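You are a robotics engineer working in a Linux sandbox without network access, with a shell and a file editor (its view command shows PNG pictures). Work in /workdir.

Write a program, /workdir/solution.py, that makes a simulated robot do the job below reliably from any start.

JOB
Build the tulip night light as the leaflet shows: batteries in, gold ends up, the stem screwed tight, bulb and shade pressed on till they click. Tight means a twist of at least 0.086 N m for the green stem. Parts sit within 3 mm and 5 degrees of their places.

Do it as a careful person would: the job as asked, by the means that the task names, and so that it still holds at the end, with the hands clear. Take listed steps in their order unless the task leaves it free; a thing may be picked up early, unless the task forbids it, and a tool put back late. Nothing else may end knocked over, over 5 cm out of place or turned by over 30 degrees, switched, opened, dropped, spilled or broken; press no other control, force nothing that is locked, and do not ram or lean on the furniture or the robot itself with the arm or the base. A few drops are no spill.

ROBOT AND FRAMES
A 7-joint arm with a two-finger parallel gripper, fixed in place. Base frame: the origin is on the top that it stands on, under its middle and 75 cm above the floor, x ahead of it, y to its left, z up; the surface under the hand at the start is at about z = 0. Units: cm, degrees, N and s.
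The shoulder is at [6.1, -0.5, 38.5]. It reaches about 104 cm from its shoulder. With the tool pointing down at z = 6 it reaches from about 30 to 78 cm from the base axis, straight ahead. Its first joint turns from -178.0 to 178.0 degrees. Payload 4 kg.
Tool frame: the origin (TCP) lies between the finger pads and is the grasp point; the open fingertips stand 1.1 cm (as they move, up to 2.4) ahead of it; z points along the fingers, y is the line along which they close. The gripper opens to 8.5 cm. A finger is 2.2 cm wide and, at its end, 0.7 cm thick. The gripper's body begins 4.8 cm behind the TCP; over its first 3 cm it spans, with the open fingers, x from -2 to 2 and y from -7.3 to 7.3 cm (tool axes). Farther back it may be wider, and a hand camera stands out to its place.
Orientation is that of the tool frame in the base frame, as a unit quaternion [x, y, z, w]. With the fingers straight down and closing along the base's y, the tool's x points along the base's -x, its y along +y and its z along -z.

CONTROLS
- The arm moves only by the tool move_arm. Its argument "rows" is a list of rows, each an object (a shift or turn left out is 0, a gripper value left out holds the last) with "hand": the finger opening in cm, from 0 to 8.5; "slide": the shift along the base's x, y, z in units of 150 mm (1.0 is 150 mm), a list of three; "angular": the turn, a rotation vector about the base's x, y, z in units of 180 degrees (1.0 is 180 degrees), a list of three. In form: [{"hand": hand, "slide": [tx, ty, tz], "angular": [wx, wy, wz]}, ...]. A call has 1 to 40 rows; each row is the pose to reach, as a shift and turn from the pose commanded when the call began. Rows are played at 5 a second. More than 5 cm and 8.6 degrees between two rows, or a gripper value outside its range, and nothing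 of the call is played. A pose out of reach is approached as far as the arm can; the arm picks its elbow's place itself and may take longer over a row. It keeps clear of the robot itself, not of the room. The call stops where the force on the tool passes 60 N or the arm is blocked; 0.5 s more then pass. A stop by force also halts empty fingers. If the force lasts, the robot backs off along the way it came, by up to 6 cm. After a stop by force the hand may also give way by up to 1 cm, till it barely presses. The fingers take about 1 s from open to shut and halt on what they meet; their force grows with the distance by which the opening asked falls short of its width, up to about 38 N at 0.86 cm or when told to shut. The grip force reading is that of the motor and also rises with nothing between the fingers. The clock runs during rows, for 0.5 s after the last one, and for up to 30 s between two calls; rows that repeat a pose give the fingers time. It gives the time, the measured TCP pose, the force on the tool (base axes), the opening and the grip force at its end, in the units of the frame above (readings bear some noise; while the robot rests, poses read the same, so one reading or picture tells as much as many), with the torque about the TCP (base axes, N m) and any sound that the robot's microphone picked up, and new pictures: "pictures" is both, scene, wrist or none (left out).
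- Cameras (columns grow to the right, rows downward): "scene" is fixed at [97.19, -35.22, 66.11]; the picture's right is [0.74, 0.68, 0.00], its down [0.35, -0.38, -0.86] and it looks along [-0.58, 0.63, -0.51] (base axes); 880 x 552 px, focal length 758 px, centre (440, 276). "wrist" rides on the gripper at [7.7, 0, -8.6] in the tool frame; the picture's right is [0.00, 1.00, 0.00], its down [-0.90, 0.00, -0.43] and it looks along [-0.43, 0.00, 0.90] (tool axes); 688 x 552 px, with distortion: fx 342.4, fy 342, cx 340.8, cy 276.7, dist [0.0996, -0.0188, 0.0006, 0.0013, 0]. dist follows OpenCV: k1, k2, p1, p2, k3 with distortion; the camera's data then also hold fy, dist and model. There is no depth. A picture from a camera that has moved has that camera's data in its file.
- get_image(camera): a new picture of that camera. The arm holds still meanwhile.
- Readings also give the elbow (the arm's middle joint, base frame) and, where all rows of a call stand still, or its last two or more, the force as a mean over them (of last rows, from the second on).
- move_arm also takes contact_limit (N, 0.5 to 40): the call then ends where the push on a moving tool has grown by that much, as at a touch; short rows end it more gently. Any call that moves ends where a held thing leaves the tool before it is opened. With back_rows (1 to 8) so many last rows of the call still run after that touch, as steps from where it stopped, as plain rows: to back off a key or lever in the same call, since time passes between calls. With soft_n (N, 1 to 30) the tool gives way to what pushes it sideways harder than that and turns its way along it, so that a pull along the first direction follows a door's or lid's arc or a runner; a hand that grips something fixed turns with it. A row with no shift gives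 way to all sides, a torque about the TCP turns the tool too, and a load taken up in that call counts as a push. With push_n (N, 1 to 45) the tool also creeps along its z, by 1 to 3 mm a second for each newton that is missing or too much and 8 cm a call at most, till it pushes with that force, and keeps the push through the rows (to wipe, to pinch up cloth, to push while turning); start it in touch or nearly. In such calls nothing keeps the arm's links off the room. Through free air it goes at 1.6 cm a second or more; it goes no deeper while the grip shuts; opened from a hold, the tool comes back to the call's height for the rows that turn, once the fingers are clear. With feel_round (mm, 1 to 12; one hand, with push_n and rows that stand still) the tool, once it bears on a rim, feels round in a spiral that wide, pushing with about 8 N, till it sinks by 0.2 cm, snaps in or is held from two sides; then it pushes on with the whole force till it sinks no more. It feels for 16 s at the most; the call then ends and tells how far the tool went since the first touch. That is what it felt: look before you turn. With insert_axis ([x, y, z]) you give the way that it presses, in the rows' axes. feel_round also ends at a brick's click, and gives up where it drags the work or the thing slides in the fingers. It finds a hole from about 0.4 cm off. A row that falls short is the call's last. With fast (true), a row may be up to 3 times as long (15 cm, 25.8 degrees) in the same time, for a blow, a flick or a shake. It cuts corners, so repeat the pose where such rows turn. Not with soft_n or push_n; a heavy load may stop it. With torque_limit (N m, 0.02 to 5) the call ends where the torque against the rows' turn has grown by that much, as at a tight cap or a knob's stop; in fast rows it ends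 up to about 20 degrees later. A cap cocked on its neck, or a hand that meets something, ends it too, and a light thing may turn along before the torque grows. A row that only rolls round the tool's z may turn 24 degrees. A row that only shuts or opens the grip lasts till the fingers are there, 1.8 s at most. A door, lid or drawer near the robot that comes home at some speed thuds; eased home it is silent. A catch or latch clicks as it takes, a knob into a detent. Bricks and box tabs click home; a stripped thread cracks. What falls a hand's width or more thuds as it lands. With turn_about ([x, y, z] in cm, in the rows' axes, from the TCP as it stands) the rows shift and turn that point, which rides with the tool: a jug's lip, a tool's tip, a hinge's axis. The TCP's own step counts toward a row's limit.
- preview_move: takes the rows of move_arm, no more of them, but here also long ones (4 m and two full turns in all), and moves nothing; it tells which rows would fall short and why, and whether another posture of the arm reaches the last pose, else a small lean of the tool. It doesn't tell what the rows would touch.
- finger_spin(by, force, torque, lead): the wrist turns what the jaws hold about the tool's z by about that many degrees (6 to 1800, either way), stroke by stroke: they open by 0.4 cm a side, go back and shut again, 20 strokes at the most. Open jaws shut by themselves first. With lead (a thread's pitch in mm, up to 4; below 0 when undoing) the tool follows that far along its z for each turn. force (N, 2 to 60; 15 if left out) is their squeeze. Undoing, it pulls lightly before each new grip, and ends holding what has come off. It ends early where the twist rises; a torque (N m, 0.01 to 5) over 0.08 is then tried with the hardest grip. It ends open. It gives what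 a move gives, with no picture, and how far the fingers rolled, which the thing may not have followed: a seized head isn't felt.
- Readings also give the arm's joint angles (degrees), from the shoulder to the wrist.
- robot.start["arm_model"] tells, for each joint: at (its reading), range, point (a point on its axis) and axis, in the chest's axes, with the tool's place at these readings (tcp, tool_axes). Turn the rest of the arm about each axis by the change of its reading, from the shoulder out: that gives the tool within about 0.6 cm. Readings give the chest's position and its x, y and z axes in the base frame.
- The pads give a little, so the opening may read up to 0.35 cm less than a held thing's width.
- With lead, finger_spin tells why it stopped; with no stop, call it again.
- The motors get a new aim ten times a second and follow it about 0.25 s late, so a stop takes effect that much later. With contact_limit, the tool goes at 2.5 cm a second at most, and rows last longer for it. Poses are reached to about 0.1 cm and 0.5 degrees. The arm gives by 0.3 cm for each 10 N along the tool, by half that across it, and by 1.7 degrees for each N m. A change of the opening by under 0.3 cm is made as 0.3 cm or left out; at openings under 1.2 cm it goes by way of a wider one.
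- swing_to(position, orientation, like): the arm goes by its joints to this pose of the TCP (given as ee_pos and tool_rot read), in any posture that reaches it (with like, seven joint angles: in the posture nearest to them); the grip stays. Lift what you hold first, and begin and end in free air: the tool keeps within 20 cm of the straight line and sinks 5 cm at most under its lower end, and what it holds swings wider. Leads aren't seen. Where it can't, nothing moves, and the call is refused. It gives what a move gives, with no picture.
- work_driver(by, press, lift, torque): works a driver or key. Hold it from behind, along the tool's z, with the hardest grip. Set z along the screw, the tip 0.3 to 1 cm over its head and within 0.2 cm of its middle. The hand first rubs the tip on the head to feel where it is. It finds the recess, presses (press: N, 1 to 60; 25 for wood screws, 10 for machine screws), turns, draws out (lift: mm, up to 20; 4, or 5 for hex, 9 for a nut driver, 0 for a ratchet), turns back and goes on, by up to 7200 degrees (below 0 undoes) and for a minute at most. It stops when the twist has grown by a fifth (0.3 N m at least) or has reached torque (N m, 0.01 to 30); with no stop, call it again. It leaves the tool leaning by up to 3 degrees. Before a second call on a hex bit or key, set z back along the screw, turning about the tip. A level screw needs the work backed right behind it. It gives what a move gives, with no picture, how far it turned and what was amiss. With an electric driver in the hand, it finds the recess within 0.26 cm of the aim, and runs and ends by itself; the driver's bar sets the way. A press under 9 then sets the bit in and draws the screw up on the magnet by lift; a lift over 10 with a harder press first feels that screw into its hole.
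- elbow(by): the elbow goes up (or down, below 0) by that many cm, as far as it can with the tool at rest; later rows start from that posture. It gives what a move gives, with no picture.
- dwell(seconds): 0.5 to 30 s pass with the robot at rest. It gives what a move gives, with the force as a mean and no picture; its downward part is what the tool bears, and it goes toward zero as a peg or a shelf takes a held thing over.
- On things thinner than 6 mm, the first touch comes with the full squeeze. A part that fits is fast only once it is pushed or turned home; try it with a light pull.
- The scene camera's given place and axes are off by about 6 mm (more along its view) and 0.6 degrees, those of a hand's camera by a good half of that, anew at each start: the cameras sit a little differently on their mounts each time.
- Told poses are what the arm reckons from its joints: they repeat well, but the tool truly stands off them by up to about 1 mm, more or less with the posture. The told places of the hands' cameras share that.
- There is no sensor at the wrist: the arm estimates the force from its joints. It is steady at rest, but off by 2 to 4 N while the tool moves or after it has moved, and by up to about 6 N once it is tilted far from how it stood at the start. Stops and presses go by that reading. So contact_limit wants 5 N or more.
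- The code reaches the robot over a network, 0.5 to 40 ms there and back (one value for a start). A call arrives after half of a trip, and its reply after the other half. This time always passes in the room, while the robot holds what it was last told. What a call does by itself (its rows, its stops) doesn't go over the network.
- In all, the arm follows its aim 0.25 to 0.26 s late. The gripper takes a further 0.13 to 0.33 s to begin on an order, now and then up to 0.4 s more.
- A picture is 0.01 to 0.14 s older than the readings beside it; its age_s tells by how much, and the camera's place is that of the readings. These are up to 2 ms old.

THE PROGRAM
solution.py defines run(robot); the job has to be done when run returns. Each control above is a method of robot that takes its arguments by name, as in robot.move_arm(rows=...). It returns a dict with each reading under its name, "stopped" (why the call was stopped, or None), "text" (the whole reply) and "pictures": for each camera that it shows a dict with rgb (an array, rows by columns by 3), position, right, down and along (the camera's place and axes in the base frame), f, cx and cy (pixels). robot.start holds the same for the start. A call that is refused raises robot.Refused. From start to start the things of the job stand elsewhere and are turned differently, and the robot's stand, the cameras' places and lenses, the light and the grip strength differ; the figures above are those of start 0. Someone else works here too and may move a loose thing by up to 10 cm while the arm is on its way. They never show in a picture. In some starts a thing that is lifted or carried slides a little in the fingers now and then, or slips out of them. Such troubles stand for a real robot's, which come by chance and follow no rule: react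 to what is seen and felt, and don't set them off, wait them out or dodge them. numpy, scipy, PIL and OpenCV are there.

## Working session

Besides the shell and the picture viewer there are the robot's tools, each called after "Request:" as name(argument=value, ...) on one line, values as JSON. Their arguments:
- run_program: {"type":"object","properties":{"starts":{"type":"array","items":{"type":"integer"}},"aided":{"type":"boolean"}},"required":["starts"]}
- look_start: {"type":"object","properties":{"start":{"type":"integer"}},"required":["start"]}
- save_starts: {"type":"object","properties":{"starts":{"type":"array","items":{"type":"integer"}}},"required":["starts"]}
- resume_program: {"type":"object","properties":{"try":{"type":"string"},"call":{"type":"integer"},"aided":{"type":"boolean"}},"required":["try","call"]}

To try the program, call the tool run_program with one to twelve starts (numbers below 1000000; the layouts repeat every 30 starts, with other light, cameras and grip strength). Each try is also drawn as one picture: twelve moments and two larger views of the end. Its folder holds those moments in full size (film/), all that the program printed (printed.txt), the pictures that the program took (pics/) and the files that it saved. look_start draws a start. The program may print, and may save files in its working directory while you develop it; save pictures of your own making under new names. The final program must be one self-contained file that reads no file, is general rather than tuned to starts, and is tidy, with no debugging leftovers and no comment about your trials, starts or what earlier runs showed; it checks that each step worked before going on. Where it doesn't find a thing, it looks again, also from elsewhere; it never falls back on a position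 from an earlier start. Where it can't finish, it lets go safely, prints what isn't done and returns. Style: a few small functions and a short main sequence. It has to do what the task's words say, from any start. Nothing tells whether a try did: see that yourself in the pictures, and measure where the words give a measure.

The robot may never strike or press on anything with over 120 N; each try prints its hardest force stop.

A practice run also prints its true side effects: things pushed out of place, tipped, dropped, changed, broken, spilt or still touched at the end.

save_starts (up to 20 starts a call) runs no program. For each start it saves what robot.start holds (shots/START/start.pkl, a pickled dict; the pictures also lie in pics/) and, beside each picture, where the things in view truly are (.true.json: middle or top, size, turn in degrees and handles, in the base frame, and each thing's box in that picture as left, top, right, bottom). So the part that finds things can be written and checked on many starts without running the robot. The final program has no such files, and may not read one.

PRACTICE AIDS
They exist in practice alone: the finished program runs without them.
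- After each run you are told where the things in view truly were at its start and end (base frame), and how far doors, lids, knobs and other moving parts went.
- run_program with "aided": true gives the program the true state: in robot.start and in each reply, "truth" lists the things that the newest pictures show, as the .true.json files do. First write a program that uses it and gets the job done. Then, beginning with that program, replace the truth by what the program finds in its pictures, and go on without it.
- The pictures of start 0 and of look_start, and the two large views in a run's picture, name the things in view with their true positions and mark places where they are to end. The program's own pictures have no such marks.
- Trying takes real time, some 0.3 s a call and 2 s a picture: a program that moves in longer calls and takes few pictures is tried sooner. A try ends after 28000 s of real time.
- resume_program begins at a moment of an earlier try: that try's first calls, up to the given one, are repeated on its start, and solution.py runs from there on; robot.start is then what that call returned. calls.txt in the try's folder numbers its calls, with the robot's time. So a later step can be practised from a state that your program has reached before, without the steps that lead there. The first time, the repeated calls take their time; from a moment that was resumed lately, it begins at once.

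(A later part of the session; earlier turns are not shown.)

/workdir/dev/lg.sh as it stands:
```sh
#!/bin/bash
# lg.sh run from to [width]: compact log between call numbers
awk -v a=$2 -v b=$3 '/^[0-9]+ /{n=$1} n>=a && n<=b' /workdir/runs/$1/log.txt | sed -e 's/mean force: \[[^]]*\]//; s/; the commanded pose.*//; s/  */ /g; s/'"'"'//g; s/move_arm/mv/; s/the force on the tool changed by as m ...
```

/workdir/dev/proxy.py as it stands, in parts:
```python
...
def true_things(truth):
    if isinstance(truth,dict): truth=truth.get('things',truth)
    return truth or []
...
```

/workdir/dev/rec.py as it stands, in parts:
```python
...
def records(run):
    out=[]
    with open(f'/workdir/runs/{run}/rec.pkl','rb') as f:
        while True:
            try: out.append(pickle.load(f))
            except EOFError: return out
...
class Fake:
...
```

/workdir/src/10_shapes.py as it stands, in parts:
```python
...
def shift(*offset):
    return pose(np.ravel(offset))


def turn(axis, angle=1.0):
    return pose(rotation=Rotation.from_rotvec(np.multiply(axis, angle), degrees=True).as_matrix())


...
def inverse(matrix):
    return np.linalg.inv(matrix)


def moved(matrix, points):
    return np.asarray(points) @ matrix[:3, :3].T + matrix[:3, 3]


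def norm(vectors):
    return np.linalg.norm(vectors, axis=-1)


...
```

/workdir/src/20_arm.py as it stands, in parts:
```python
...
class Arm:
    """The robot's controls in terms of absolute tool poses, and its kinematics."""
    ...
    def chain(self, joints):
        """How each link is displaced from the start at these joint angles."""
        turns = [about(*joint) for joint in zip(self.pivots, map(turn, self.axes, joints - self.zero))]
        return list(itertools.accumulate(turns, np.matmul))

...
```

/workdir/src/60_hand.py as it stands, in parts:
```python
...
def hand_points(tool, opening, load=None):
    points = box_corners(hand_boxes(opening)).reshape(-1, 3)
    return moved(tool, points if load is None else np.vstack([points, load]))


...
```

Request:
run_program(starts=[3,8,9,13,14,16,17,25,26,29,15,18], aided=true)

```text
start 3: the program ran to its end; ended at 543 s after 224 calls; force stops 0; side effects: none; picture: runs/016_start3/film.png
truly, at the start (base frame, cm): cream lamp pot middle [29.9, 40.6, 5.5], turned 76.0 degrees; blue battery middle [41.4, 32.5, 3.1], turned -55.0 degrees; blue battery middle [41.4, 35.7, 3.1], turned 92.0 degrees; brown battery cover middle [36.6, 16.1, 2.3], turned 138.0 degrees; green leaf ring middle [69.2, 30.2, 3.8], turned -170.0 degrees; green stem middle [51.9, 28.6, 5.6], turned 95.0 degrees; white bulb middle [56.8, 19.4, 2.1], turned -14.0 degrees; purple tulip shade middle [46.9, 0.5, 2.3], turned 114.0 degrees; battery stand middle [31.0, 25.5, 1.5], turned 0.0 degrees; brown work mat middle [48.0, 29.5, 0.3], turned 0.0 degrees
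truly, at the end (base frame, cm): cream lamp pot middle [30.0, 40.7, 5.5], turned 77.0 degrees; brown battery cover middle [30.0, 40.6, 7.5], turned 138.0 degrees; green leaf ring middle [30.0, 40.7, 14.2], turned -108.0 degrees; green stem middle [30.0, 40.7, 14.2], turned 16.0 degrees; white bulb middle [30.0, 40.7, 19.7], turned -29.0 degrees; purple tulip shade middle [30.0, 40.7, 21.4], turned -160.0 degrees; night light leaflet middle [43.7, 58.2, 13.3], turned 0.0 degrees; battery stand middle [31.0, 25.5, 1.5], turned 0.0 degrees; cream trolley middle [-8.9, 45.1, 38.2], turned -5.0 degrees; toy panda middle [16.5, 64.0, 5.0], turned 0.0 degrees; brown work mat middle [48.0, 29.5, 0.3], turned 0.0 degrees; green toy stand middle [16.5, 63.4, 0.9], turned 3.0 degrees
truly, parts that move: trolley castor turns from 0 (shut) to 360 (open) degrees: 0 at the start, 0 to 0 on the way, 0 at the end; trolley wheel turns from 0 (shut) to 360 (open) degrees: 0 at the start, -23.8 to 0 on the way, -23.8 at the end; trolley castor turns from 0 (shut) to 360 (open) degrees: 0 at the start, 0 to 0 on the way, 0 at the end; trolley castor turns from 0 (shut) to 360 (open) degrees: 0 at the start, 0 to 46.8 on the way, 46.8 at the end; trolley wheel turns from 0 (shut) to 360 (open) degrees: 0 at the start, 0 to 0 on the way, 0 at the end; trolley wheel turns from 0 (shut) to 360 (open) degrees: 0 at the start, 0 to 0 on the way, 0 at the end; trolley castor turns from 0 (shut) to 360 (open) degrees: 31.2 at the start, 31.2 to 31.2 on the way, 31.2 at the end; trolley castor turns from 0 (shut) to 360 (open) degrees: 5.2 at the start, 5.2 to 5.7 on the way, 5.7 at the end
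The night light is built.
time 543.0 calls 224

start 8: the program ran to its end; ended at 223 s after 122 calls; force stops 0; side effects: tulip bloom is still touched; picture: runs/016_start8/film.png
truly, at the start (base frame, cm): cream lamp pot middle [60.3, -21.6, 5.5], turned 160.0 degrees; blue battery middle [49.9, -24.8, 3.1], turned -143.0 degrees; blue battery middle [52.4, -32.4, 3.1], turned -178.0 degrees; brown battery cover middle [53.4, -2.0, 2.3], turned 145.0 degrees; green leaf ring middle [66.3, -11.9, 3.8], turned 129.0 degrees; green stem middle [65.0, -45.9, 5.6], turned 85.0 degrees; white bulb middle [60.3, -35.9, 2.1], turned 127.0 degrees; purple tulip shade middle [86.9, -46.3, 2.3], turned 162.0 degrees; cream trolley middle [32.7, 29.2, 38.2], turned -45.0 degrees; trolley castor middle [26.4, 9.9, 2.8], turned to 0.0 degrees (shut 0.0, open 360.0); trolley wheel middle [26.1, 9.6, 1.5], turned to 0.0 degrees (shut 0.0, open 360.0); battery stand middle [47.0, -10.9, 1.5], turned -45.0 degrees; toy panda middle [64.0, 26.5, 5.0], turned -45.0 degrees; yellow toy chick middle [58.1, 29.9, 2.5], turned -35.0 degrees; trolley castor middle [51.4, 34.9, 2.8], turned to 0.0 degrees (shut 0.0, open 360.0)
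truly, at the end (base frame, cm): cream lamp pot middle [60.3, -21.6, 5.5], turned 160.0 degrees; blue battery middle [49.9, -24.8, 3.1], turned -143.0 degrees; blue battery middle [52.4, -32.4, 3.1], turned -178.0 degrees; brown battery cover middle [53.4, -2.0, 2.3], turned 145.0 degrees; green leaf ring middle [66.3, -11.9, 3.8], turned 129.0 degrees; green stem middle [69.0, -31.7, 5.6], turned 85.0 degrees; white bulb middle [60.3, -35.9, 2.1], turned 127.0 degrees; purple tulip shade middle [33.5, -4.8, 44.1], turned 157.0 degrees; cream trolley middle [32.7, 29.2, 38.2], turned -45.0 degrees
truly, parts that move: trolley castor turns from 0 (shut) to 360 (open) degrees: 0 at the start, 0 to 0 on the way, 0 at the end; trolley wheel turns from 0 (shut) to 360 (open) degrees: 0 at the start, 0 to 0 on the way, 0 at the end; trolley castor turns from 0 (shut) to 360 (open) degrees: 0 at the start, 0 to 0 on the way, 0 at the end; top white drawer unit drawer slides from 0 (shut) to 475 (open) mm: 0 at the start, 0 to 0 on the way, 0 at the end
swing_to was refused: it found no way there; nothing moved
swing_to was refused: it found no way there; nothing moved
swing_to was refused: it found no way there; nothing moved
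swing_to was refused: it found no way there; nothing moved
swing_to was refused: it found no way there; nothing moved
swing_to was refused: it found no way there; nothing moved
swing_to was refused: it found no way there; nothing moved
swing_to was refused: it found no way there; nothing moved
swing_to was refused: it found no way there; nothing moved
swing_to was refused: it found no way there; nothing moved
swing_to was refused: it found no way there; nothing moved
swing_to was refused: it found no way there; nothing moved
the arm stopped on its way: None
swing_to was refused: it found no way there; nothing moved
the arm stopped on its way: None
swing_to was refused: it found no way there; nothing moved
the arm stopped on its way: None
swing_to was refused: it found no way there; nothing moved
the arm stopped on its way: None
swing_to was refused: it found no way there; nothing moved
the arm stopped on its way: None
swing_to was refused: it found no way there; nothing moved
the arm stopped on its way: None
swing_to was refused: it found no way there; nothing moved
the arm stopped on its way: None
swing_to was refused: it found no way there; nothing moved
the arm stopped on its way: None
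swing_to was refused: it found no way there; nothing moved
the arm stopped on its way: None
swing_to was refused: it found no way there; nothing moved
the arm stopped on its way: None
swing_to was refused: it found no way there; nothing moved
swing_to was refused: it found no way there; nothing moved
Traceback (most recent call last):
  File "solution.py", line 1444, in run
    try: _run(R)
         ~~~~^^^
  File "solution.py", line 1370, in run
    lower(worker)
    ~~~~~^^^^^^^^
  File "solution.py", line 1090, in lower
    if arm.line(shift(0, 0, 0.6 - low) @ arm.aim, 1, contact_limit=8):
       ~~~~~~~~^^^^^^^^^^^^^^^^^^^^^^^^^^^^^^^^^^^^^^^^^^^^^^^^^^^^^^
  File "solution.py", line 287, in line
    if not self.call("move_arm", rows=rows, **options):
           ~~~~~~~~~^^^^^^^^^^^^^^^^^^^^^^^^^^^^^^^^^^
  File "solution.py", line 273, in call
    raise Trouble(f"{control} was refused: {refusal}") from None
<run_path>.Trouble: move_arm was refused: row 1 steps farther than a row can; nothing moved

time 223.3 calls 98

start 9: the program ran to its end; ended at 559 s after 242 calls; force stops 0; side effects: none; picture: runs/016_start9/film.png
truly, at the start (base frame, cm): cream lamp pot middle [29.0, -7.4, 5.5], turned -66.0 degrees; blue battery middle [56.6, -5.0, 3.1], turned -22.0 degrees; blue battery middle [61.0, 2.2, 3.1], turned -95.0 degrees; brown battery cover middle [48.9, -7.1, 2.3], turned 31.0 degrees; green leaf ring middle [67.9, -12.4, 3.8], turned 71.0 degrees; green stem middle [40.4, 4.0, 5.6], turned -129.0 degrees; white bulb middle [49.9, -30.3, 2.1], turned 6.0 degrees; purple tulip shade middle [77.6, -25.9, 2.7], turned -170.0 degrees; battery stand middle [36.4, -0.4, 1.5], turned -45.0 degrees; night light leaflet middle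 [73.8, 8.6, 13.3], turned -45.0 degrees; cream trolley middle [22.1, 39.8, 38.2], turned -45.0 degrees; brown work mat middle [51.3, -9.5, 0.3], turned -45.0 degrees; toy panda middle [53.4, 37.1, 5.0], turned -45.0 degrees
truly, at the end (base frame, cm): cream lamp pot middle [46.7, -20.0, 5.4], turned -72.0 degrees; brown battery cover middle [46.6, -20.0, 7.5], turned 47.0 degrees; green leaf ring middle [46.7, -20.1, 14.2], turned -44.0 degrees; green stem middle [46.7, -20.0, 14.2], turned 108.0 degrees; white bulb middle [46.7, -20.0, 19.7], turned 20.0 degrees; purple tulip shade middle [46.7, -20.0, 21.4], turned -121.0 degrees; brown work mat middle [51.3, -9.5, 0.3], turned -45.0 degrees; battery stand middle [36.4, -0.4, 1.5], turned -45.0 degrees
truly, parts that move: trolley castor turns from 0 (shut) to 360 (open) degrees: 0 at the start, 0 to 0 on the way, 0 at the end; trolley wheel turns from 0 (shut) to 360 (open) degrees: 0 at the start, 0 to 0 on the way, 0 at the end; top white drawer unit drawer slides from 0 (shut) to 475 (open) mm: 0 at the start, 0 to 0 on the way, 0 at the end; second white drawer unit drawer slides from 0 (shut) to 475 (open) mm: -0 at the start, -0 to -0 on the way, -0 at the end
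The night light is built.
time 558.8 calls 242

start 13: the program ran to its end; ended at 708 s after 303 calls; force stops 0; side effects: none; picture: runs/016_start13/film.png
truly, at the start (base frame, cm): cream lamp pot middle [52.3, -13.2, 5.5], turned 82.0 degrees; blue battery middle [29.2, 11.4, 2.5], turned 158.0 degrees; blue battery middle [37.0, 16.9, 0.7], turned 44.0 degrees; brown battery cover middle [48.0, 4.0, 2.3], turned 31.0 degrees; green leaf ring middle [59.0, -32.6, 3.8], turned 41.0 degrees; green stem middle [67.7, -15.1, 5.6], turned -169.0 degrees; white bulb middle [64.1, -20.1, 2.1], turned 74.0 degrees; purple tulip shade middle [80.4, -26.9, 2.7], turned 42.0 degrees; night light leaflet middle [72.5, 8.8, 13.3], turned -45.0 degrees; brown work mat middle [51.3, -9.5, 0.3], turned -45.0 degrees; battery stand middle [36.4, -0.4, 1.5], turned -45.0 degrees; toy panda middle [53.4, 37.1, 5.0], turned -45.0 degrees
truly, at the end (base frame, cm): cream lamp pot middle [52.1, -13.3, 5.5], turned 80.0 degrees; brown battery cover middle [52.1, -13.3, 7.5], turned -40.0 degrees; green leaf ring middle [52.1, -13.4, 14.2], turned 88.0 degrees; green stem middle [52.1, -13.3, 14.2], turned 100.0 degrees; purple tulip shade middle [52.1, -13.3, 21.4], turned -38.0 degrees; brown work mat middle [51.3, -9.6, 0.3], turned -45.0 degrees; night light leaflet middle [72.5, 8.8, 13.3], turned -45.0 degrees; battery stand middle [36.4, -0.4, 1.5], turned -45.0 degrees
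truly, parts that move: trolley castor turns from 0 (shut) to 360 (open) degrees: 0 at the start, 0 to 0 on the way, 0 at the end; trolley wheel turns from 0 (shut) to 360 (open) degrees: 0 at the start, 0 to 0 on the way, 0 at the end; trolley castor turns from 0 (shut) to 360 (open) degrees: 0 at the start, 0 to 0 on the way, 0 at the end; trolley wheel turns from 0 (shut) to 360 (open) degrees: 0 at the start, 0 to 0 on the way, 0 at the end; trolley castor turns from 0 (shut) to 360 (open) degrees: 0 at the start, 0 to 0 on the way, 0 at the end; trolley wheel turns from 0 (shut) to 360 (open) degrees: 0 at the start, 0 to 0 on the way, 0 at the end; trolley castor turns from 0 (shut) to 360 (open) degrees: 0 at the start, 0 to 0 on the way, 0 at the end; trolley wheel turns from 0 (shut) to 360 (open) degrees: 0 at the start, 0 to 0 on the way, 0 at the end
The night light is built.
time 708.3 calls 303

start 14: the program ran to its end; ended at 633 s after 274 calls; force stops 0; side effects: none; picture: runs/016_start14/film.png
truly, at the start (base frame, cm): cream lamp pot middle [60.4, -16.5, 5.5], turned 107.0 degrees; blue battery middle [30.3, 3.4, 2.5], turned -23.0 degrees; blue battery middle [36.8, -14.4, 3.1], turned 163.0 degrees; brown battery cover middle [51.4, 5.5, 2.3], turned 134.0 degrees; green leaf ring middle [46.0, -18.8, 3.8], turned 143.0 degrees; green stem middle [38.5, -10.5, 5.6], turned -143.0 degrees; white bulb middle [70.9, -30.4, 2.1], turned 57.0 degrees; purple tulip shade middle [90.8, -28.5, 2.2], turned 108.0 degrees; brown work mat middle [54.8, -13.1, 0.3], turned -45.0 degrees; battery stand middle [40.0, -3.9, 1.5], turned -45.0 degrees
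truly, at the end (base frame, cm): cream lamp pot middle [60.4, -16.6, 5.5], turned 105.0 degrees; brown battery cover middle [60.5, -16.6, 7.5], turned 142.0 degrees; green leaf ring middle [60.4, -16.6, 14.2], turned 106.0 degrees; green stem middle [60.4, -16.6, 14.2], turned -167.0 degrees; white bulb middle [60.4, -16.6, 19.7], turned 45.0 degrees; purple tulip shade middle [60.4, -16.6, 21.4], turned -54.0 degrees; brown work mat middle [54.8, -13.1, 0.3], turned -45.0 degrees; night light leaflet middle [76.1, 6.3, 13.3], turned -45.0 degrees
truly, parts that move: trolley castor turns from 0 (shut) to 360 (open) degrees: 0 at the start, 0 to 0 on the way, 0 at the end; trolley wheel turns from 0 (shut) to 360 (open) degrees: 0 at the start, 0 to 0 on the way, 0 at the end; trolley wheel turns from 0 (shut) to 360 (open) degrees: 0 at the start, 0 to 0 on the way, 0 at the end; trolley wheel turns from 0 (shut) to 360 (open) degrees: 0 at the start, 0 to 0 on the way, 0 at the end; left arm of the silver glasses turns from 0 (shut) to 90 (open) degrees: 0.6 at the start, 0.6 to 0.6 on the way, 0.6 at the end
swing_to was refused: it found no way there; nothing moved
swing_to was refused: it found no way there; nothing moved
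the shade was not found
The night light is built.
time 633.2 calls 272

start 16: the program ran to its end; ended at 608 s after 253 calls; force stops 0; side effects: none; picture: runs/016_start16/film.png
truly, at the start (base frame, cm): cream lamp pot middle [59.8, -7.7, 5.5], turned 39.0 degrees; blue battery middle [76.1, -14.4, 3.1], turned -44.0 degrees; blue battery middle [35.8, 1.1, 2.5], turned -136.0 degrees; brown battery cover middle [41.5, -19.0, 2.3], turned 102.0 degrees; green leaf ring middle [88.2, -26.1, 3.8], turned -60.0 degrees; green stem middle [59.5, -27.8, 5.6], turned 37.0 degrees; white bulb middle [64.0, -23.2, 2.1], turned 158.0 degrees; purple tulip shade middle [48.8, -48.3, 2.2], turned 87.0 degrees; cream trolley middle [32.7, 29.2, 38.2], turned -45.0 degrees; battery stand middle [47.0, -10.9, 1.5], turned -45.0 degrees; toy panda middle [64.0, 26.5, 5.0], turned -45.0 degrees; green toy stand middle [63.6, 26.1, 0.9], turned -42.0 degrees; yellow toy chick middle [58.1, 29.9, 2.5], turned -35.0 degrees; trolley castor middle [26.4, 9.9, 2.8], turned to 0.0 degrees (shut 0.0, open 360.0); night light leaflet middle [83.1, -1.8, 13.3], turned -45.0 degrees; trolley wheel middle [26.1, 9.6, 1.5], turned to 0.0 degrees (shut 0.0, open 360.0)
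truly, at the end (base frame, cm): cream lamp pot middle [59.8, -7.7, 5.5], turned 39.0 degrees; brown battery cover middle [59.8, -7.8, 7.5], turned 108.0 degrees; green leaf ring middle [59.9, -7.7, 14.2], turned 42.0 degrees; green stem middle [59.8, -7.7, 14.2], turned -25.0 degrees; white bulb middle [59.8, -7.7, 19.7], turned 143.0 degrees; purple tulip shade middle [59.8, -7.7, 21.4], turned 114.0 degrees; night light leaflet middle [83.1, -1.8, 13.3], turned -45.0 degrees; brown work mat middle [61.9, -20.1, 0.3], turned -45.0 degrees; battery stand middle [47.0, -10.9, 1.5], turned -45.0 degrees
truly, parts that move: trolley castor turns from 0 (shut) to 360 (open) degrees: 0 at the start, 0 to 0 on the way, 0 at the end; trolley wheel turns from 0 (shut) to 360 (open) degrees: 0 at the start, 0 to 0 on the way, 0 at the end; trolley castor turns from 0 (shut) to 360 (open) degrees: 0 at the start, 0 to 0 on the way, 0 at the end; trolley wheel turns from 0 (shut) to 360 (open) degrees: 0 at the start, 0 to 0 on the way, 0 at the end; trolley castor turns from 0 (shut) to 360 (open) degrees: 0 at the start, 0 to 0 on the way, 0 at the end; trolley wheel turns from 0 (shut) to 360 (open) degrees: 0 at the start, 0 to 0 on the way, 0 at the end; second white drawer unit drawer slides from 0 (shut) to 475 (open) mm: -0 at the start, -0 to -0 on the way, -0 at the end; trolley wheel turns from 0 (shut) to 360 (open) degrees: 0 at the start, 0 to 0 on the way, 0 at the end
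The night light is built.
time 608.1 calls 253

start 17: the program ran to its end; ended at 627 s after 279 calls; force stops 0; side effects: none; picture: runs/016_start17/film.png
truly, at the start (base frame, cm): cream lamp pot middle [62.9, -16.2, 5.5], turned -9.0 degrees; blue battery middle [63.2, -29.7, 3.1], turned 139.0 degrees; blue battery middle [52.8, -32.6, 3.1], turned 132.0 degrees; brown battery cover middle [48.9, 3.0, 2.3], turned 43.0 degrees; green leaf ring middle [54.2, -23.9, 3.8], turned 168.0 degrees; green stem middle [57.8, -32.7, 5.6], turned 56.0 degrees; white bulb middle [77.2, -26.8, 2.1], turned 80.0 degrees; purple tulip shade middle [52.5, -48.1, 2.7], turned 93.0 degrees; battery stand middle [47.0, -10.9, 1.5], turned -45.0 degrees; brown work mat middle [61.9, -20.1, 0.3], turned -45.0 degrees
truly, at the end (base frame, cm): cream lamp pot middle [62.8, -16.2, 5.5], turned -8.0 degrees; brown battery cover middle [62.8, -16.2, 7.5], turned 65.0 degrees; green leaf ring middle [62.9, -16.2, 14.2], turned 161.0 degrees; green stem middle [62.8, -16.2, 14.2], turned -43.0 degrees; white bulb middle [62.8, -16.2, 19.7], turned -166.0 degrees; purple tulip shade middle [62.8, -16.2, 21.4], turned -5.0 degrees; night light leaflet middle [83.1, -1.8, 13.3], turned -45.0 degrees; brown work mat middle [61.9, -20.1, 0.3], turned -45.0 degrees; battery stand middle [47.0, -10.9, 1.5], turned -45.0 degrees
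truly, parts that move: trolley castor turns from 0 (shut) to 360 (open) degrees: 0 at the start, 0 to 0 on the way, 0 at the end; trolley wheel turns from 0 (shut) to 360 (open) degrees: 0 at the start, 0 to 0 on the way, 0 at the end; trolley castor turns from 0 (shut) to 360 (open) degrees: 0 at the start, 0 to 0 on the way, 0 at the end; trolley castor turns from 0 (shut) to 360 (open) degrees: 0 at the start, 0 to 0 on the way, 0 at the end; trolley wheel turns from 0 (shut) to 360 (open) degrees: 0 at the start, 0 to 0 on the way, 0 at the end; trolley wheel turns from 0 (shut) to 360 (open) degrees: 0 at the start, 0 to 0 on the way, 0 at the end
The night light is built.
time 626.6 calls 279

start 25: the program ran to its end; ended at 558 s after 237 calls; force stops 0; side effects: none; picture: runs/016_start25/film.png
truly, at the start (base frame, cm): cream lamp pot middle [56.6, -3.9, 5.5], turned -50.0 degrees; blue battery middle [59.5, -14.5, 3.1], turned -162.0 degrees; blue battery middle [40.0, -10.0, 3.1], turned -115.0 degrees; brown battery cover middle [39.0, 10.8, 2.3], turned 124.0 degrees; green leaf ring middle [52.1, -21.7, 3.8], turned 173.0 degrees; green stem middle [47.9, 0.3, 5.6], turned 142.0 degrees; white bulb middle [72.0, -14.4, 2.1], turned 26.0 degrees; purple tulip shade middle [70.5, -40.6, 2.3], turned 173.0 degrees; cream trolley middle [25.7, 36.3, 38.2], turned -45.0 degrees; toy panda middle [56.9, 33.6, 5.0], turned -45.0 degrees; yellow toy chick middle [51.0, 36.9, 2.5], turned -35.0 degrees; trolley castor middle [44.4, 42.0, 2.8], turned to 0.0 degrees (shut 0.0, open 360.0); trolley wheel middle [44.0, 41.7, 1.5], turned to 0.0 degrees (shut 0.0, open 360.0); green toy stand middle [56.5, 33.2, 0.9], turned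 -42.0 degrees; purple toy tulip middle [51.1, 43.9, 2.0], turned -36.0 degrees; trolley castor middle [19.3, 17.0, 2.8], turned to 0.0 degrees (shut 0.0, open 360.0)
truly, at the end (base frame, cm): cream lamp pot middle [56.6, -3.8, 5.5], turned -50.0 degrees; brown battery cover middle [56.6, -3.8, 7.5], turned 116.0 degrees; green leaf ring middle [56.6, -3.9, 14.2], turned 134.0 degrees; green stem middle [56.6, -3.8, 14.2], turned 50.0 degrees; purple tulip shade middle [56.6, -3.8, 21.4], turned 165.0 degrees; night light leaflet middle [80.7, 1.3, 13.3], turned -45.0 degrees; brown work mat middle [48.1, -9.4, 0.3], turned -48.0 degrees
truly, parts that move: trolley castor turns from 0 (shut) to 360 (open) degrees: 0 at the start, 0 to 0 on the way, 0 at the end; trolley wheel turns from 0 (shut) to 360 (open) degrees: 0 at the start, 0 to 0 on the way, 0 at the end; trolley castor turns from 0 (shut) to 360 (open) degrees: 0 at the start, 0 to 0 on the way, 0 at the end; top white drawer unit drawer slides from 0 (shut) to 475 (open) mm: 0 at the start, 0 to 0 on the way, 0 at the end; trolley castor turns from 0 (shut) to 360 (open) degrees: 0 at the start, 0 to 0 on the way, 0 at the end; second white drawer unit drawer slides from 0 (shut) to 475 (open) mm: -0 at the start, -0 to -0 on the way, -0 at the end; third white drawer unit drawer slides from 0 (shut) to 475 (open) mm: 0 at the start, 0 to 0 on the way, 0 at the end; trolley wheel turns from 0 (shut) to 360 (open) degrees: 0 at the start, 0 to 0 on the way, 0 at the end
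the arm stopped on its way: stopped in row 4: the held thing left the tool; the commanded pose is now the measured one
the battery slipped out of the fingers
The night light is built.
time 557.9 calls 237

start 26: the program ran to its end; ended at 792 s after 345 calls; force stops 0; side effects: none; picture: runs/016_start26/film.png
truly, at the start (base frame, cm): cream lamp pot middle [61.5, -13.8, 5.5], turned -95.0 degrees; blue battery middle [50.8, -22.5, 3.1], turned -83.0 degrees; blue battery middle [39.9, -6.9, 3.1], turned 37.0 degrees; brown battery cover middle [48.5, 2.2, 2.3], turned 154.0 degrees; green leaf ring middle [57.1, -33.6, 3.8], turned -86.0 degrees; green stem middle [90.3, -36.9, 1.7], turned 57.0 degrees; white bulb middle [67.5, -40.4, 2.1], turned -5.0 degrees; purple tulip shade middle [78.7, -20.6, 3.3], turned 32.0 degrees
truly, at the end (base frame, cm): cream lamp pot middle [61.5, -13.8, 5.5], turned -95.0 degrees; brown battery cover middle [61.6, -13.8, 7.5], turned 133.0 degrees; green leaf ring middle [61.6, -13.8, 14.2], turned -99.0 degrees; green stem middle [61.5, -13.8, 14.2], turned -44.0 degrees; white bulb middle [61.5, -13.8, 19.7], turned 37.0 degrees; purple tulip shade middle [61.5, -13.8, 21.4], turned 29.0 degrees; night light leaflet middle [79.5, 1.8, 13.3], turned -45.0 degrees; brown work mat middle [61.1, -19.8, 0.3], turned -44.0 degrees; battery stand middle [46.2, -10.8, 1.5], turned -44.0 degrees
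truly, parts that move: second white drawer unit drawer slides from 0 (shut) to 475 (open) mm: -0 at the start, -0 to -0 on the way, -0 at the end; trolley castor turns from 0 (shut) to 360 (open) degrees: 0 at the start, 0 to 0 on the way, 0 at the end; trolley wheel turns from 0 (shut) to 360 (open) degrees: 0 at the start, 0 to 0 on the way, 0 at the end
swing_to was refused: it found no way there; nothing moved
swing_to was refused: it found no way there; nothing moved
the stem was not found
The night light is built.
time 791.6 calls 343

start 29: the program ran to its end; ended at 665 s after 296 calls; force stops 0; side effects: none; picture: runs/016_start29/film.png
truly, at the start (base frame, cm): cream lamp pot middle [44.6, -22.2, 5.5], turned -174.0 degrees; blue battery middle [29.1, -4.7, 3.1], turned -102.0 degrees; blue battery middle [50.6, -15.8, 3.1], turned 5.0 degrees; brown battery cover middle [32.4, 12.1, 2.1], turned 150.0 degrees; green leaf ring middle [70.6, -13.8, 3.8], turned -173.0 degrees; green stem middle [83.8, -24.1, 1.0], turned -137.0 degrees; white bulb middle [62.9, 0.2, 2.1], turned -82.0 degrees; purple tulip shade middle [33.4, -13.8, 3.3], turned 16.0 degrees
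truly, at the end (base frame, cm): cream lamp pot middle [53.6, -26.4, 5.4], turned -174.0 degrees; brown battery cover middle [53.6, -26.4, 7.5], turned 81.0 degrees; green leaf ring middle [53.6, -26.4, 14.2], turned -164.0 degrees; green stem middle [53.6, -26.4, 14.2], turned 99.0 degrees; white bulb middle [53.6, -26.4, 19.7], turned -129.0 degrees; purple tulip shade middle [53.6, -26.4, 21.4], turned 19.0 degrees; brown work mat middle [51.3, -9.5, 0.3], turned -45.0 degrees
truly, parts that move: top white drawer unit drawer slides from 0 (shut) to 475 (open) mm: 0 at the start, 0 to 0 on the way, 0 at the end; trolley castor turns from 0 (shut) to 360 (open) degrees: 0 at the start, 0 to 0 on the way, 0 at the end; trolley wheel turns from 0 (shut) to 360 (open) degrees: 0 at the start, 0 to 0 on the way, 0 at the end; trolley castor turns from 0 (shut) to 360 (open) degrees: 0 at the start, 0 to 0 on the way, 0 at the end; trolley castor turns from 0 (shut) to 360 (open) degrees: 0 at the start, 0 to 0 on the way, 0 at the end; trolley wheel turns from 0 (shut) to 360 (open) degrees: 0 at the start, 0 to 0 on the way, 0 at the end; trolley wheel turns from 0 (shut) to 360 (open) degrees: 0 at the start, 0 to 0 on the way, 0 at the end
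The night light is built.
time 665.3 calls 296

start 15: the program ran to its end; ended at 608 s after 265 calls; force stops 0; side effects: none; picture: runs/016_start15/film.png
truly, at the start (base frame, cm): cream lamp pot middle [58.6, 14.6, 5.5], turned -84.0 degrees; blue battery middle [38.7, 45.5, 3.1], turned 76.0 degrees; blue battery middle [49.5, 36.4, 3.1], turned -10.0 degrees; brown battery cover middle [42.3, 17.6, 2.3], turned 2.0 degrees; green leaf ring middle [57.0, 30.2, 3.8], turned -121.0 degrees; green stem middle [79.1, 36.2, 5.6], turned 124.0 degrees; white bulb middle [62.0, 44.4, 2.1], turned -47.0 degrees; purple tulip shade middle [76.8, 26.7, 3.3], turned 100.0 degrees; battery stand middle [41.0, 25.5, 1.5], turned 0.0 degrees; brown work mat middle [58.0, 29.5, 0.3], turned 0.0 degrees
truly, at the end (base frame, cm): cream lamp pot middle [64.0, 19.0, 5.4], turned -85.0 degrees; brown battery cover middle [64.0, 19.0, 7.5], turned -39.0 degrees; green leaf ring middle [64.0, 19.0, 14.2], turned -81.0 degrees; green stem middle [64.0, 19.0, 14.2], turned 55.0 degrees; white bulb middle [64.0, 19.0, 19.7], turned -72.0 degrees; purple tulip shade middle [64.0, 19.0, 21.4], turned -132.0 degrees; brown work mat middle [58.0, 29.5, 0.3], turned 0.0 degrees; battery stand middle [41.0, 25.5, 1.5], turned 0.0 degrees; night light leaflet middle [60.0, 57.5, 13.3], turned 0.0 degrees
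truly, parts that move: trolley castor turns from 0 (shut) to 360 (open) degrees: 0 at the start, 0 to 0 on the way, 0 at the end; trolley wheel turns from 0 (shut) to 360 (open) degrees: 0 at the start, 0 to 0 on the way, 0 at the end
The night light is built.
time 608.3 calls 265

start 18: the program ran to its end; ended at 684 s after 308 calls; force stops 0; side effects: none; picture: runs/016_start18/film.png
truly, at the start (base frame, cm): cream lamp pot middle [62.4, 12.1, 5.5], turned 72.0 degrees; blue battery middle [44.4, 29.6, 3.1], turned -42.0 degrees; blue battery middle [54.7, 27.4, 3.1], turned -161.0 degrees; brown battery cover middle [38.1, 39.1, 2.3], turned 60.0 degrees; green leaf ring middle [77.2, 17.7, 3.8], turned 113.0 degrees; green stem middle [61.9, 24.9, 5.6], turned -175.0 degrees; white bulb middle [83.9, 22.2, 2.1], turned 54.0 degrees; purple tulip shade middle [68.6, 37.3, 3.3], turned 132.0 degrees
truly, at the end (base frame, cm): cream lamp pot middle [67.1, 18.2, 5.4], turned 70.0 degrees; brown battery cover middle [67.1, 18.3, 7.5], turned 55.0 degrees; green leaf ring middle [67.1, 18.2, 14.2], turned -105.0 degrees; green stem middle [67.1, 18.2, 14.2], turned 130.0 degrees; purple tulip shade middle [67.1, 18.2, 21.4], turned 70.0 degrees; brown work mat middle [64.1, 28.9, 0.3], turned 0.0 degrees; battery stand middle [47.1, 24.8, 1.5], turned 0.0 degrees
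truly, parts that move: trolley castor turns from 0 (shut) to 360 (open) degrees: 0 at the start, 0 to 16.2 on the way, 16.2 at the end; trolley wheel turns from 0 (shut) to 360 (open) degrees: 0 at the start, -45.5 to 0 on the way, -45.5 at the end; trolley castor turns from 0 (shut) to 360 (open) degrees: 0 at the start, 0 to 0 on the way, 0 at the end; trolley castor turns from 0 (shut) to 360 (open) degrees: 0 at the start, 0 to 0 on the way, 0 at the end; trolley castor turns from 0 (shut) to 360 (open) degrees: 0 at the start, 0 to 0 on the way, 0 at the end; trolley castor turns from 0 (shut) to 360 (open) degrees: 13.9 at the start, 13.9 to 13.9 on the way, 13.9 at the end; trolley castor turns from 0 (shut) to 360 (open) degrees: 10.3 at the start, 10.3 to 10.3 on the way, 10.3 at the end; trolley wheel turns from 0 (shut) to 360 (open) degrees: -45.2 at the start, -45.2 to -45.2 on the way, -45.2 at the end
the arm stopped on its way: stopped in row 4: the held thing left the tool; the commanded pose is now the measured one
the ring slipped out of the fingers
the arm stopped on its way: stopped in row 4: the held thing left the tool; the commanded pose is now the measured one
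the battery slipped out of the fingers
The night light is built.
time 684.2 calls 308
```

```bash
cd /workdir; dev/lg.sh 016_start8 52 84 220 | grep -v "picture$" | awk '!s[$0]++' | head -60; grep -n "leant" runs/016*/log.txt | cut -c1-220
```

```text
52 mv {rows: 3} t123 [ 85.56 -46.66 33. ] F [-0.2, 1.1, -2.0] w5.72 q [-35, 68, 16, 26, -52, 47, -111] 
 >> check_grasp (shade [ 86.84 -46.16 31.52] tilt 109.0 ERR [-0.26 0.44 -0.38] true tilt 106, ov 0.63, grasp [ 0.82 -1.46 0.58] axis [-0.25 0.83 0.5 ]) 
 >> choose_landing 
53 swing_to REFUSED it found no way there; nothing moved
 !! set_down TROUBLE swing_to was refused: it found no way there; nothing moved
 >> recover 
 !! inspect TROUBLE swing_to was refused: it found no way there; nothing moved
54 mv {rows: 3} t127 [ 85.56 -46.68 35.9 ] F [-0.8, -0.9, -1.1] w5.72 q [-35, 68, 17, 22, -51, 51, -115] 
 >> check_grasp (shade [ 86.79 -46.19 34.48] tilt 109.0 ERR [-0.31 0.51 -0.32] true tilt 106, ov 0.64, grasp [ 0.8 -1.47 0.55] axis [-0.25 0.83 0.5 ]) 
55 swing_to REFUSED it found no way there; nothing moved
56 mv {rows: 3} t132 [ 85.3 -46.48 38.96] F [-0.8, -0.7, -1.4] w5.72 q [-36, 67, 18, 17, -49, 54, -119] 
 >> check_grasp (shade [ 86.57 -45.99 37.59] tilt 109.0 ERR [-0.23 0.51 -0.21] true tilt 106, ov 0.67, grasp [ 0.77 -1.48 0.5 ] axis [-0.25 0.83 0.5 ]) 
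57 swing_to REFUSED it found no way there; nothing moved
58 mv {rows: 2} t135 [ 85.22 -46.34 38.97] F [0.2, -0.8, -1.8] w5.72 q [-36, 67, 18, 18, -49, 54, -118] 
58 swing_to REFUSED it found no way there; nothing moved
59 mv {rows: 3} t136 [ 84.62 -45.94 41.99] F [0.7, -0.8, -2.2] w5.72 q [-36, 65, 19, 16, -48, 57, -121] 
 >> check_grasp (shade [ 85.86 -45.44 40.64] tilt 109.0 ERR [-0.24 0.46 -0.26] true tilt 106, ov 0.66, grasp [ 0.77 -1.48 0.49] axis [-0.25 0.83 0.5 ]) 
60 swing_to REFUSED it found no way there; nothing moved
61 mv {rows: 2} t139 [ 84.63 -45.93 41.98] F [0.9, -0.8, -2.3] w5.72 q [-36, 65, 19, 16, -48, 57, -121] 
61 swing_to REFUSED it found no way there; nothing moved
62 mv {rows: 3} t140 [ 83.72 -45.21 45.03] F [-1.0, 0.4, -0.3] w5.72 q [-36, 62, 19, 18, -48, 58, -122] 
 >> check_grasp (shade [ 84.91 -44.71 43.68] tilt 109.0 ERR [-0.29 0.49 -0.22] true tilt 106, ov 0.65, grasp [ 0.78 -1.48 0.49] axis [-0.25 0.83 0.5 ]) 
63 swing_to REFUSED it found no way there; nothing moved
 >> lay_out 
64 mv {rows: 4} t145 [ 83.57 -45.12 48.2 ] F [-1.3, -1.8, -0.8] w5.68 q [-38, 66, 23, 2, -49, 67, -130] out of reach, approached as far as the arm can: row 3 (row 3: joint 4 at its end (1 is at the shoulder); short by 0.
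65 mv {rows: 3} t146 [ 81.8 -43.72 51.24] F [-1.1, -0.5, -1.6] w5.68 q [-35, 57, 23, 17, -49, 64, -125] 
 >> check_grasp (shade [ 83.02 -43.21 49.88] tilt 108.9 ERR [-0.28 0.49 -0.22] true tilt 105, ov 0.63, grasp [ 0.79 -1.48 0.48] axis [-0.25 0.83 0.5 ]) 
66 swing_to REFUSED it found no way there; nothing moved
67 mv {rows: 4} t150 [ 81.68 -43.52 53.83] F [0.3, 0.1, -2.0] w5.68 q [-37, 61, 29, 2, -54, 70, -132] out of reach, approached as far as the arm can: row 3 (row 3: joint 4 at its end (1 is at the shoulder); short by 1.4 
68 mv {rows: 3} t152 [ 79.65 -41.97 56.77] F [-1.3, -0.5, -1.5] w5.68 q [-34, 52, 29, 18, -54, 68, -126] 
 >> check_grasp (shade [ 80.87 -41.49 55.44] tilt 108.8 ERR [-0.33 0.51 -0.26] true tilt 105, ov 0.63, grasp [ 0.8 -1.48 0.48] axis [-0.25 0.83 0.5 ]) 
69 swing_to REFUSED it found no way there; nothing moved
70 mv {rows: 4} t156 [ 79.56 -41.88 58.84] F [-1.1, 0.9, -2.7] w5.68 q [-37, 57, 30, 2, -54, 74, -135] out of reach, approached as far as the arm can: row 2 (row 2: joint 4 at its end (1 is at the shoulder); short by 0.7
71 mv {rows: 3} t157 [ 77.19 -40.05 61.83] F [0.8, -1.3, -1.4] w5.68 q [-33, 47, 31, 18, -54, 72, -128] 
 >> check_grasp (shade [ 78.35 -39.6 60.47] tilt 108.9 ERR [-0.35 0.4 -0.23] true tilt 105, ov 0.65, grasp [ 0.82 -1.48 0.46] axis [-0.25 0.83 0.5 ]) 
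72 swing_to REFUSED it found no way there; nothing moved
73 mv {rows: 4} t161 [ 77.11 -40.03 63.63] F [-1.0, 0.3, -2.1] w5.68 q [-37, 52, 31, 3, -55, 78, -136] out of reach, approached as far as the arm can: row 2 (row 2: joint 4 at its end (1 is at the shoulder); short by 0.8
74 mv {rows: 3} t162 [ 74.43 -37.93 66.68] F [-1.4, 0.0, -1.6] w5.68 q [-32, 43, 32, 19, -54, 75, -130] 
 >> check_grasp (shade [ 75.61 -37.42 65.33] tilt 108.7 ERR [-0.39 0.48 -0.27] true tilt 105, ov 0.64, grasp [ 0.84 -1.48 0.45] axis [-0.25 0.83 0.5 ]) 
75 swing_to REFUSED it found no way there; nothing moved
76 mv {rows: 4} t166 [ 74.39 -37.84 68.22] F [-2.5, 0.4, -4.2] w5.68 q [-37, 48, 33, 2, -56, 82, -138] out of reach, approached as far as the arm can: row 2 (row 2: joint 4 at its end (1 is at the shoulder); short by 1.1
77 mv {rows: 3} t167 [ 71.36 -35.61 71.26] F [-1.5, 0.0, -1.7] w5.68 q [-32, 38, 34, 17, -54, 80, -133] 
 >> check_grasp (shade [ 72.51 -35.14 69.88] tilt 108.7 ERR [-0.39 0.46 -0.32] true tilt 105, ov 0.65, grasp [ 0.85 -1.47 0.44] axis [-0.25 0.83 0.5 ]) 
78 swing_to REFUSED it found no way there; nothing moved
79 mv {rows: 4} t172 [ 71.34 -35.53 72.59] F [-0.3, 2.1, -2.3] w5.68 q [-37, 43, 36, 2, -58, 86, -140] out of reach, approached as far as the arm can: row 2 (row 2: joint 4 at its end (1 is at the shoulder); short by 1.3
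80 mv {rows: 3} t173 [ 67.74 -32.77 75.64] F [-0.3, -0.3, -0.2] w5.68 q [-31, 33, 37, 18, -55, 84, -134] 
 >> check_grasp (shade [ 68.92 -32.33 74.27] tilt 108.8 ERR [-0.38 0.47 -0.33] true tilt 105, ov 0.65, grasp [ 0.86 -1.47 0.42] axis [-0.25 0.83 0.5 ]) 
81 swing_to REFUSED it found no way there; nothing moved
82 mv {rows: 4} t177 [ 67.76 -32.75 76.85] F [-1.0, -1.2, -1.1] w5.68 q [-37, 38, 38, 3, -61, 90, -142] out of reach, approached as far as the arm can: row 2 (row 2: joint 4 at its end (1 is at the shoulder); short by 1.
83 mv {rows: 3} t178 [ 63.68 -29.52 79.94] F [0.1, -1.1, -2.0] w5.68 q [-29, 28, 40, 18, -56, 89, -136] 
 >> check_grasp (shade [ 64.82 -29.08 78.58] tilt 108.6 ERR [-0.38 0.52 -0.32] true tilt 105, ov 0.64, grasp [ 0.87 -1.47 0.41] axis [-0.25 0.83 0.5 ]) 
84 swing_to REFUSED it found no way there; nothing moved
runs/016_start29/log.txt:168:102 move_arm {'rows': 4, 'contact_limit': 8} t206 [60.88 -6.68  5.55] F [0.5, 0.1, -1.4] w1.15 q [21, 77, 0, 73, 60, 72, -150] the forearm leant on something, up to 7 N
runs/016_start29/log.txt:169:103 move_arm {'rows': 6, 'contact_limit': 6} t208 [60.92 -6.69  5.05] F [1.2, 0.9, -0.1] w1.15 q [21, 77, 1, 73, 60, 72, -150] the forearm leant on something, up to 8 N
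```

```bash
cd /workdir; dev/lg.sh 016_start8 36 51 200 | grep -v "picture$" | head -30; for r in 14 26; do echo == $r; grep -B5 -A2 REFUSED runs/016_start$r/log.txt | sed -e 's/mean force: \[[^]]*\]//; s/  */ /g'| cut -c1-160 | grep -v picture | head -14; done; cat > /tmp/t.py <<'EOF'
exec(open('/workdir/dev/rec.py').read())
for run in ['016_start3','016_start18']:
    R=records(run); last={}
    for n,name,k,d in R:
        for x in true_things(d.get('truth')):
            if 'trolley' in x['name'] and x['name'].endswith('trolley'):
                key=(tuple(x['centre']),x['yaw'])
                if last.get('t')!=key: print(run,n,x['centre'],x['yaw'],x['size']); last['t']=key
EOF
python3 /tmp/t.py; cat runs/016_start8/calls.txt | tail -3 | cut -c1-300
```

```text
 >> search (stem [ 68.82 -31.78 5.49] tilt 0.3 ERR [-0.18 -0.08 -0.11] true tilt 0, lead 0.42, ov 0.99, 1, ) 
 >> inspect (stem [ 68.86 -31.72 5.6 ] tilt 0.0 ERR [-0.14 -0.02 -0. ] true tilt 0, ov 0.99) 
 >> lay_out 
 >> lay_out 
 >> lay_out 
37 swing_to {} t93 [ 81.24 -41.47 15.59] F [0.9, 0.6, -2.4] w8.52 q [-29, 67, 0, 53, 3, 20, 26] 
 >> search (shade [ 86.89 -46.21 2.32] tilt 105.0 ERR [-0.01 0.09 0.02] true tilt 109, lead 0.29, ov 0.80, 3, ) 
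 >> inspect (shade [ 86.86 -46.19 2.42] tilt 109.0 ERR [-0.04 0.11 0.12] true tilt 109, ov 0.99) 
39 mv {rows: 2} t94 [ 81.28 -41.3 15.93] F [-0.5, 1.2, -2.5] w8.52 q [-28, 67, 0, 53, 3, 21, 26] 
 >> search (shade [ 86.89 -46.19 2.34] tilt 105.4 ERR [-0.01 0.11 0.04] true tilt 109, lead 0.35, ov 0.82, 3, ) 
 >> inspect (shade [ 86.86 -46.17 2.42] tilt 109.0 ERR [-0.04 0.13 0.12] true tilt 109, ov 0.99) 
 >> choose_grip (shade, RESTAGE, lean 52, w, 4.9, 8.5, [ 85.56 -46.66 3.41]) 
41 mv {rows: 2} t100 [ 81.29 -41.31 18.09] F [-0.7, -0.2, -2.3] w8.52 q [-29, 65, 0, 53, 3, 23, 26] 
42 swing_to {} t106 [ 80.88 -46.02 17.97] F [-0.3, 0.3, -2.1] w8.52 q [-40, 70, 0, 51, -65, 28, -78] 
43 mv {rows: 5} t107 [ 80.87 -46.05 7.02] F [-1.0, 0.4, -1.9] w8.52 q [-43, 81, -7, 46, -69, 23, -66] 
 >> update (True, shade [ 86.87 -46.17 2.42] tilt 109.0 ERR [-0.03 0.13 0.12] true tilt 109, ov 0.65) 
45 mv {rows: 5, cl: 8} t111 [ 85.54 -46.6 3.38] F [-0.6, -0.7, -1.4] w8.52 q [-37, 93, 5, 22, -63, 30, -87] 
46 mv {rows: 2} t112 [ 85.55 -46.65 3.41] F [-0.1, 0.2, -2.4] w5.72 q [-37, 93, 5, 22, -63, 30, -87] 
47 mv {rows: 4} t114 [ 85.53 -46.6 7.38] F [1.5, 0.0, -2.4] w5.72 q [-37, 88, 4, 28, -62, 30, -86] 
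 >> check_grasp (shade [ 86.78 -46.1 6.33] tilt 109.0 ERR [-0.22 0.5 0.13] true tilt 106, ov 0.67, grasp [ 0.53 -1.56 0.32] axis [-0.25 0.83 0.5 ]) 
 >> choose_landing 
49 mv {rows: 8} t118 [ 85.56 -46.66 26.99] F [-0.8, -0.9, -0.9] w5.72 q [-35, 70, 12, 32, -55, 40, -103] 
49 swing_to REFUSED it found no way there; nothing moved
 !! set_down TROUBLE swing_to was refused: it found no way there; nothing moved
50 mv {rows: 3} t119 [ 85.52 -46.69 29.91] F [-0.2, -1.4, -2.5] w5.72 q [-35, 69, 14, 30, -54, 43, -107] 
 >> check_grasp (shade [ 86.75 -46.19 28.43] tilt 109.0 ERR [-0.25 0.51 -0.37] true tilt 106, ov 0.63, grasp [ 0.85 -1.45 0.58] axis [-0.25 0.83 0.5 ]) 
 >> choose_landing 
51 swing_to REFUSED it found no way there; nothing moved
 !! set_down TROUBLE swing_to was refused: it found no way there; nothing moved
 >> recover 
== 14
51 move_arm {'rows': 4} t114 [ 90.42 -28.32 7.33] F [-0.4, 1.5, -0.6] w4.49 q [-24, 82, 2, 35, -39, 29, 75] 
 >> check_grasp ('shade [ 90.65 -28.54 6.15] tilt 90.0 ERR [-0.05 0.06 -0.05] true tilt 91', 'ov 0.98', 'grasp [ 1.29 -0.07 2.7 ] axis [-0.77 0. -0.64]') [0.3s]
 >> choose_landing [0.7s]
53 move_arm {'rows': 6} t117 [ 90.45 -28.42 20.99] F [-0.1, 1.5, 0.6] w4.49 q [-23, 70, 6, 36, -35, 38, 67] 
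53 swing_to REFUSED it found no way there; nothing moved
 !! set_down TROUBLE swing_to was refused: it found no way there; nothing moved
54 move_arm {'rows': 3} t118 [ 90.49 -28.43 24. ] F [0.0, 1.8, -1.1] w4.49 q [-22, 68, 7, 35, -34, 42, 64] 
 >> check_grasp ('shade [ 90.72 -28.59 22.81] tilt 90.0 ERR [-0.08 0.11 -0.09] true tilt 91', 'ov 0.98', 'grasp [ 1.31 -0.06 2.68] axis [-0.77 0. -0.64]') [0.4s
 >> choose_landing [1.0s]
55 swing_to REFUSED it found no way there; nothing moved
 !! set_down TROUBLE swing_to was refused: it found no way there; nothing moved
 >> recover [1.5s]
== 26
49 move_arm {'rows': 4} t115 [ 65.42 -32.54 7.36] F [-1.1, 0.4, -1.6] w1.21 q [-44, 82, -2, 30, -33, 82, -63] 
 >> check_grasp ('stem [ 65.28 -32.99 5.67] tilt 96.1 ERR [-0.02 -0.09 0.07] true tilt 96', 'ov 0.92', 'grasp [-2.97 -0. 3.63] axis [ 0.87 0. -0.5 ]') [0.3s]
 >> choose_landing [2.1s]
51 move_arm {'rows': 5} t119 [ 65.46 -32.59 16.5 ] F [-2.2, -0.6, -1.1] w1.21 q [-44, 74, -2, 31, -33, 87, -67] 
51 swing_to REFUSED it found no way there; nothing moved
 !! set_down TROUBLE swing_to was refused: it found no way there; nothing moved
52 move_arm {'rows': 3} t120 [ 65.49 -32.57 19.46] F [-0.8, 1.0, -1.5] w1.21 q [-44, 72, -2, 30, -33, 90, -69] 
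 >> check_grasp ('stem [ 65.33 -33.03 17.75] tilt 96.0 ERR [-0.07 -0.13 0.05] true tilt 96', 'ov 0.94', 'grasp [-2.94 -0. 3.61] axis [ 0.87 0. -0.5 ]') [0.4s]
 >> choose_landing [2.4s]
53 swing_to REFUSED it found no way there; nothing moved
 !! set_down TROUBLE swing_to was refused: it found no way there; nothing moved
 >> recover [2.8s]
016_start3 2 [-7.5, 43.8, 38.2] 0.0 [23.5, 37.6, 68.4]
016_start3 141 [-8.9, 45.1, 38.2] -5.0 [23.5, 37.6, 68.4]
016_start18 2 [12.5, 43.8, 38.2] 0.0 [23.5, 37.6, 68.4]
016_start18 181 [11.1, 47.4, 38.2] -3.0 [23.5, 37.6, 68.4]
96 202.5 s move_arm
97 219.0 s move_arm
98 223.3 s move_arm
```

```bash
cd /workdir; cat > dev/t_trolley.py <<'EOF'
exec(open('/workdir/dev/rec.py').read())
def near(run):
    R=records(run); a=Arm(Fake(R[0][3])); T=None
    for n,name,k,d in R:
        for x in true_things(d.get('truth')):
            if x['name']=='cream trolley' and T is None: T=shift(x['centre'])@turn(Z,x['yaw'])
    if T is None: return print(run,'no trolley')
    half=np.array([23.5,37.6,68.4])/2; q0=None; out=[]
    for n,name,k,d in R:
        if 'joint angles' not in d or name=='get_image': continue
        q1=np.array(d['joint angles'])
        if q0 is not None:
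            best=[]
            for u,q in enumerate(np.linspace(q0,q1,11)):
                ch=a.chain(q); el=moved(ch[2],a.pivots[3]); wr=moved(ch[4],a.pivots[5]); tool=ch[-1]@a.home
                for nm,P,r in (('upper',np.linspace(a.shoulder,el,12),5),('fore',np.linspace(el,wr,12),5),('hand',hand_points(tool,d['gripper_width']),0)):
                    L=moved(inverse(T),P); dd=norm(np.maximum(np.abs(L)-half,0))-r
                    best.append((round(float(dd.min()),1),nm,u,round(P[dd.argmin()][2])))
            out.append((*min(best),n,name[:2],[round(x) for x in q1[:4]]))
        q0=q1
    print(run,*sorted(out)[:int(os.environ.get('N',4))],sep='\n   ')
for r in sys.argv[1:]: near(r)
EOF
python3 dev/t_trolley.py 016_start{3,18}; N=1 python3 dev/t_trolley.py 016_start{9,13,14,16,17,25,26,29,15} 015_start{0,21,24,2} | paste - -
cat > /tmp/t.py <<'EOF'
exec(open('/workdir/dev/rec.py').read())
import re
for run,n0 in (('016_start8',49),('016_start14',53),('016_start26',51)):
    R=records(run); a=Arm(Fake(R[0][3]))
    print(run,[ (n,name) for n,name,k,d in R if abs(n-n0)<2])
EOF
python3 /tmp/t.py; grep -n "swing" runs/016_start8/calls.txt | tail -3
```

```text
016_start3
   (6.9, 'upper', 0, 65, 137, 'mo', [64, 38, 8, 100])
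   (6.9, 'upper', 9, 65, 136, 'fi', [67, 39, 12, 100])
   (7.4, 'upper', 0, 71, 141, 'sw', [55, 30, 0, 86])
   (7.4, 'upper', 7, 70, 140, 'mo', [66, 33, 10, 97])
016_start18
   (-2.7, 'fore', 7, 67, 181, 'mo', [50, 41, 0, 92])
   (-2.6, 'fore', 0, 66, 182, 'sw', [17, 49, 0, 68])
   (-2.6, 'upper', 0, 61, 178, 'mo', [50, 54, 0, 94])
   (-2.6, 'upper', 0, 61, 179, 'mo', [50, 50, 0, 94])
016_start9	   (12.2, 'upper', 0, 53, 136, 'mo', [6, 42, -1, 126])
016_start13	   (7.1, 'hand', 0, 10, 29, 'mo', [22, 50, -1, 122])
016_start14	   (7.7, 'fore', 0, 72, 16, 'sw', [-24, 26, 1, 134])
016_start16	   (1.8, 'upper', 0, 59, 170, 'mo', [2, 46, 18, 84])
016_start17 no trolley	016_start25
   (0.0, 'hand', 0, 40, 1, 'mo', [-73, 32, -71, 97])	016_start26
   (5.7, 'upper', 0, 54, 213, 'mo', [3, 49, 0, 111])	016_start29
   (2.0, 'fore', 7, 73, 171, 'mo', [45, 22, 18, 136])	016_start15
   (3.3, 'upper', 0, 55, 88, 'mo', [54, 54, 0, 82])	015_start0
   (2.9, 'fore', 0, 69, 26, 'sw', [34, 40, 0, 95])	015_start21
   (12.4, 'fore', 0, 71, 12, 'sw', [55, 36, 2, 105])	015_start24
   (6.3, 'upper', 0, 65, 63, 'mo', [68, 41, -3, 92])	015_start2
   (8.6, 'upper', 0, 56, 69, 'mo', [62, 50, -1, 107])	
016_start8 [(48, 'get_image'), (49, 'move_arm'), (50, 'move_arm')]
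016_start14 [(52, 'get_image'), (53, 'move_arm'), (54, 'move_arm')]
016_start26 [(50, 'get_image'), (51, 'move_arm'), (52, 'move_arm')]
34:34 88.1 s swing_to
37:37 92.9 s swing_to
42:42 105.7 s swing_to
```

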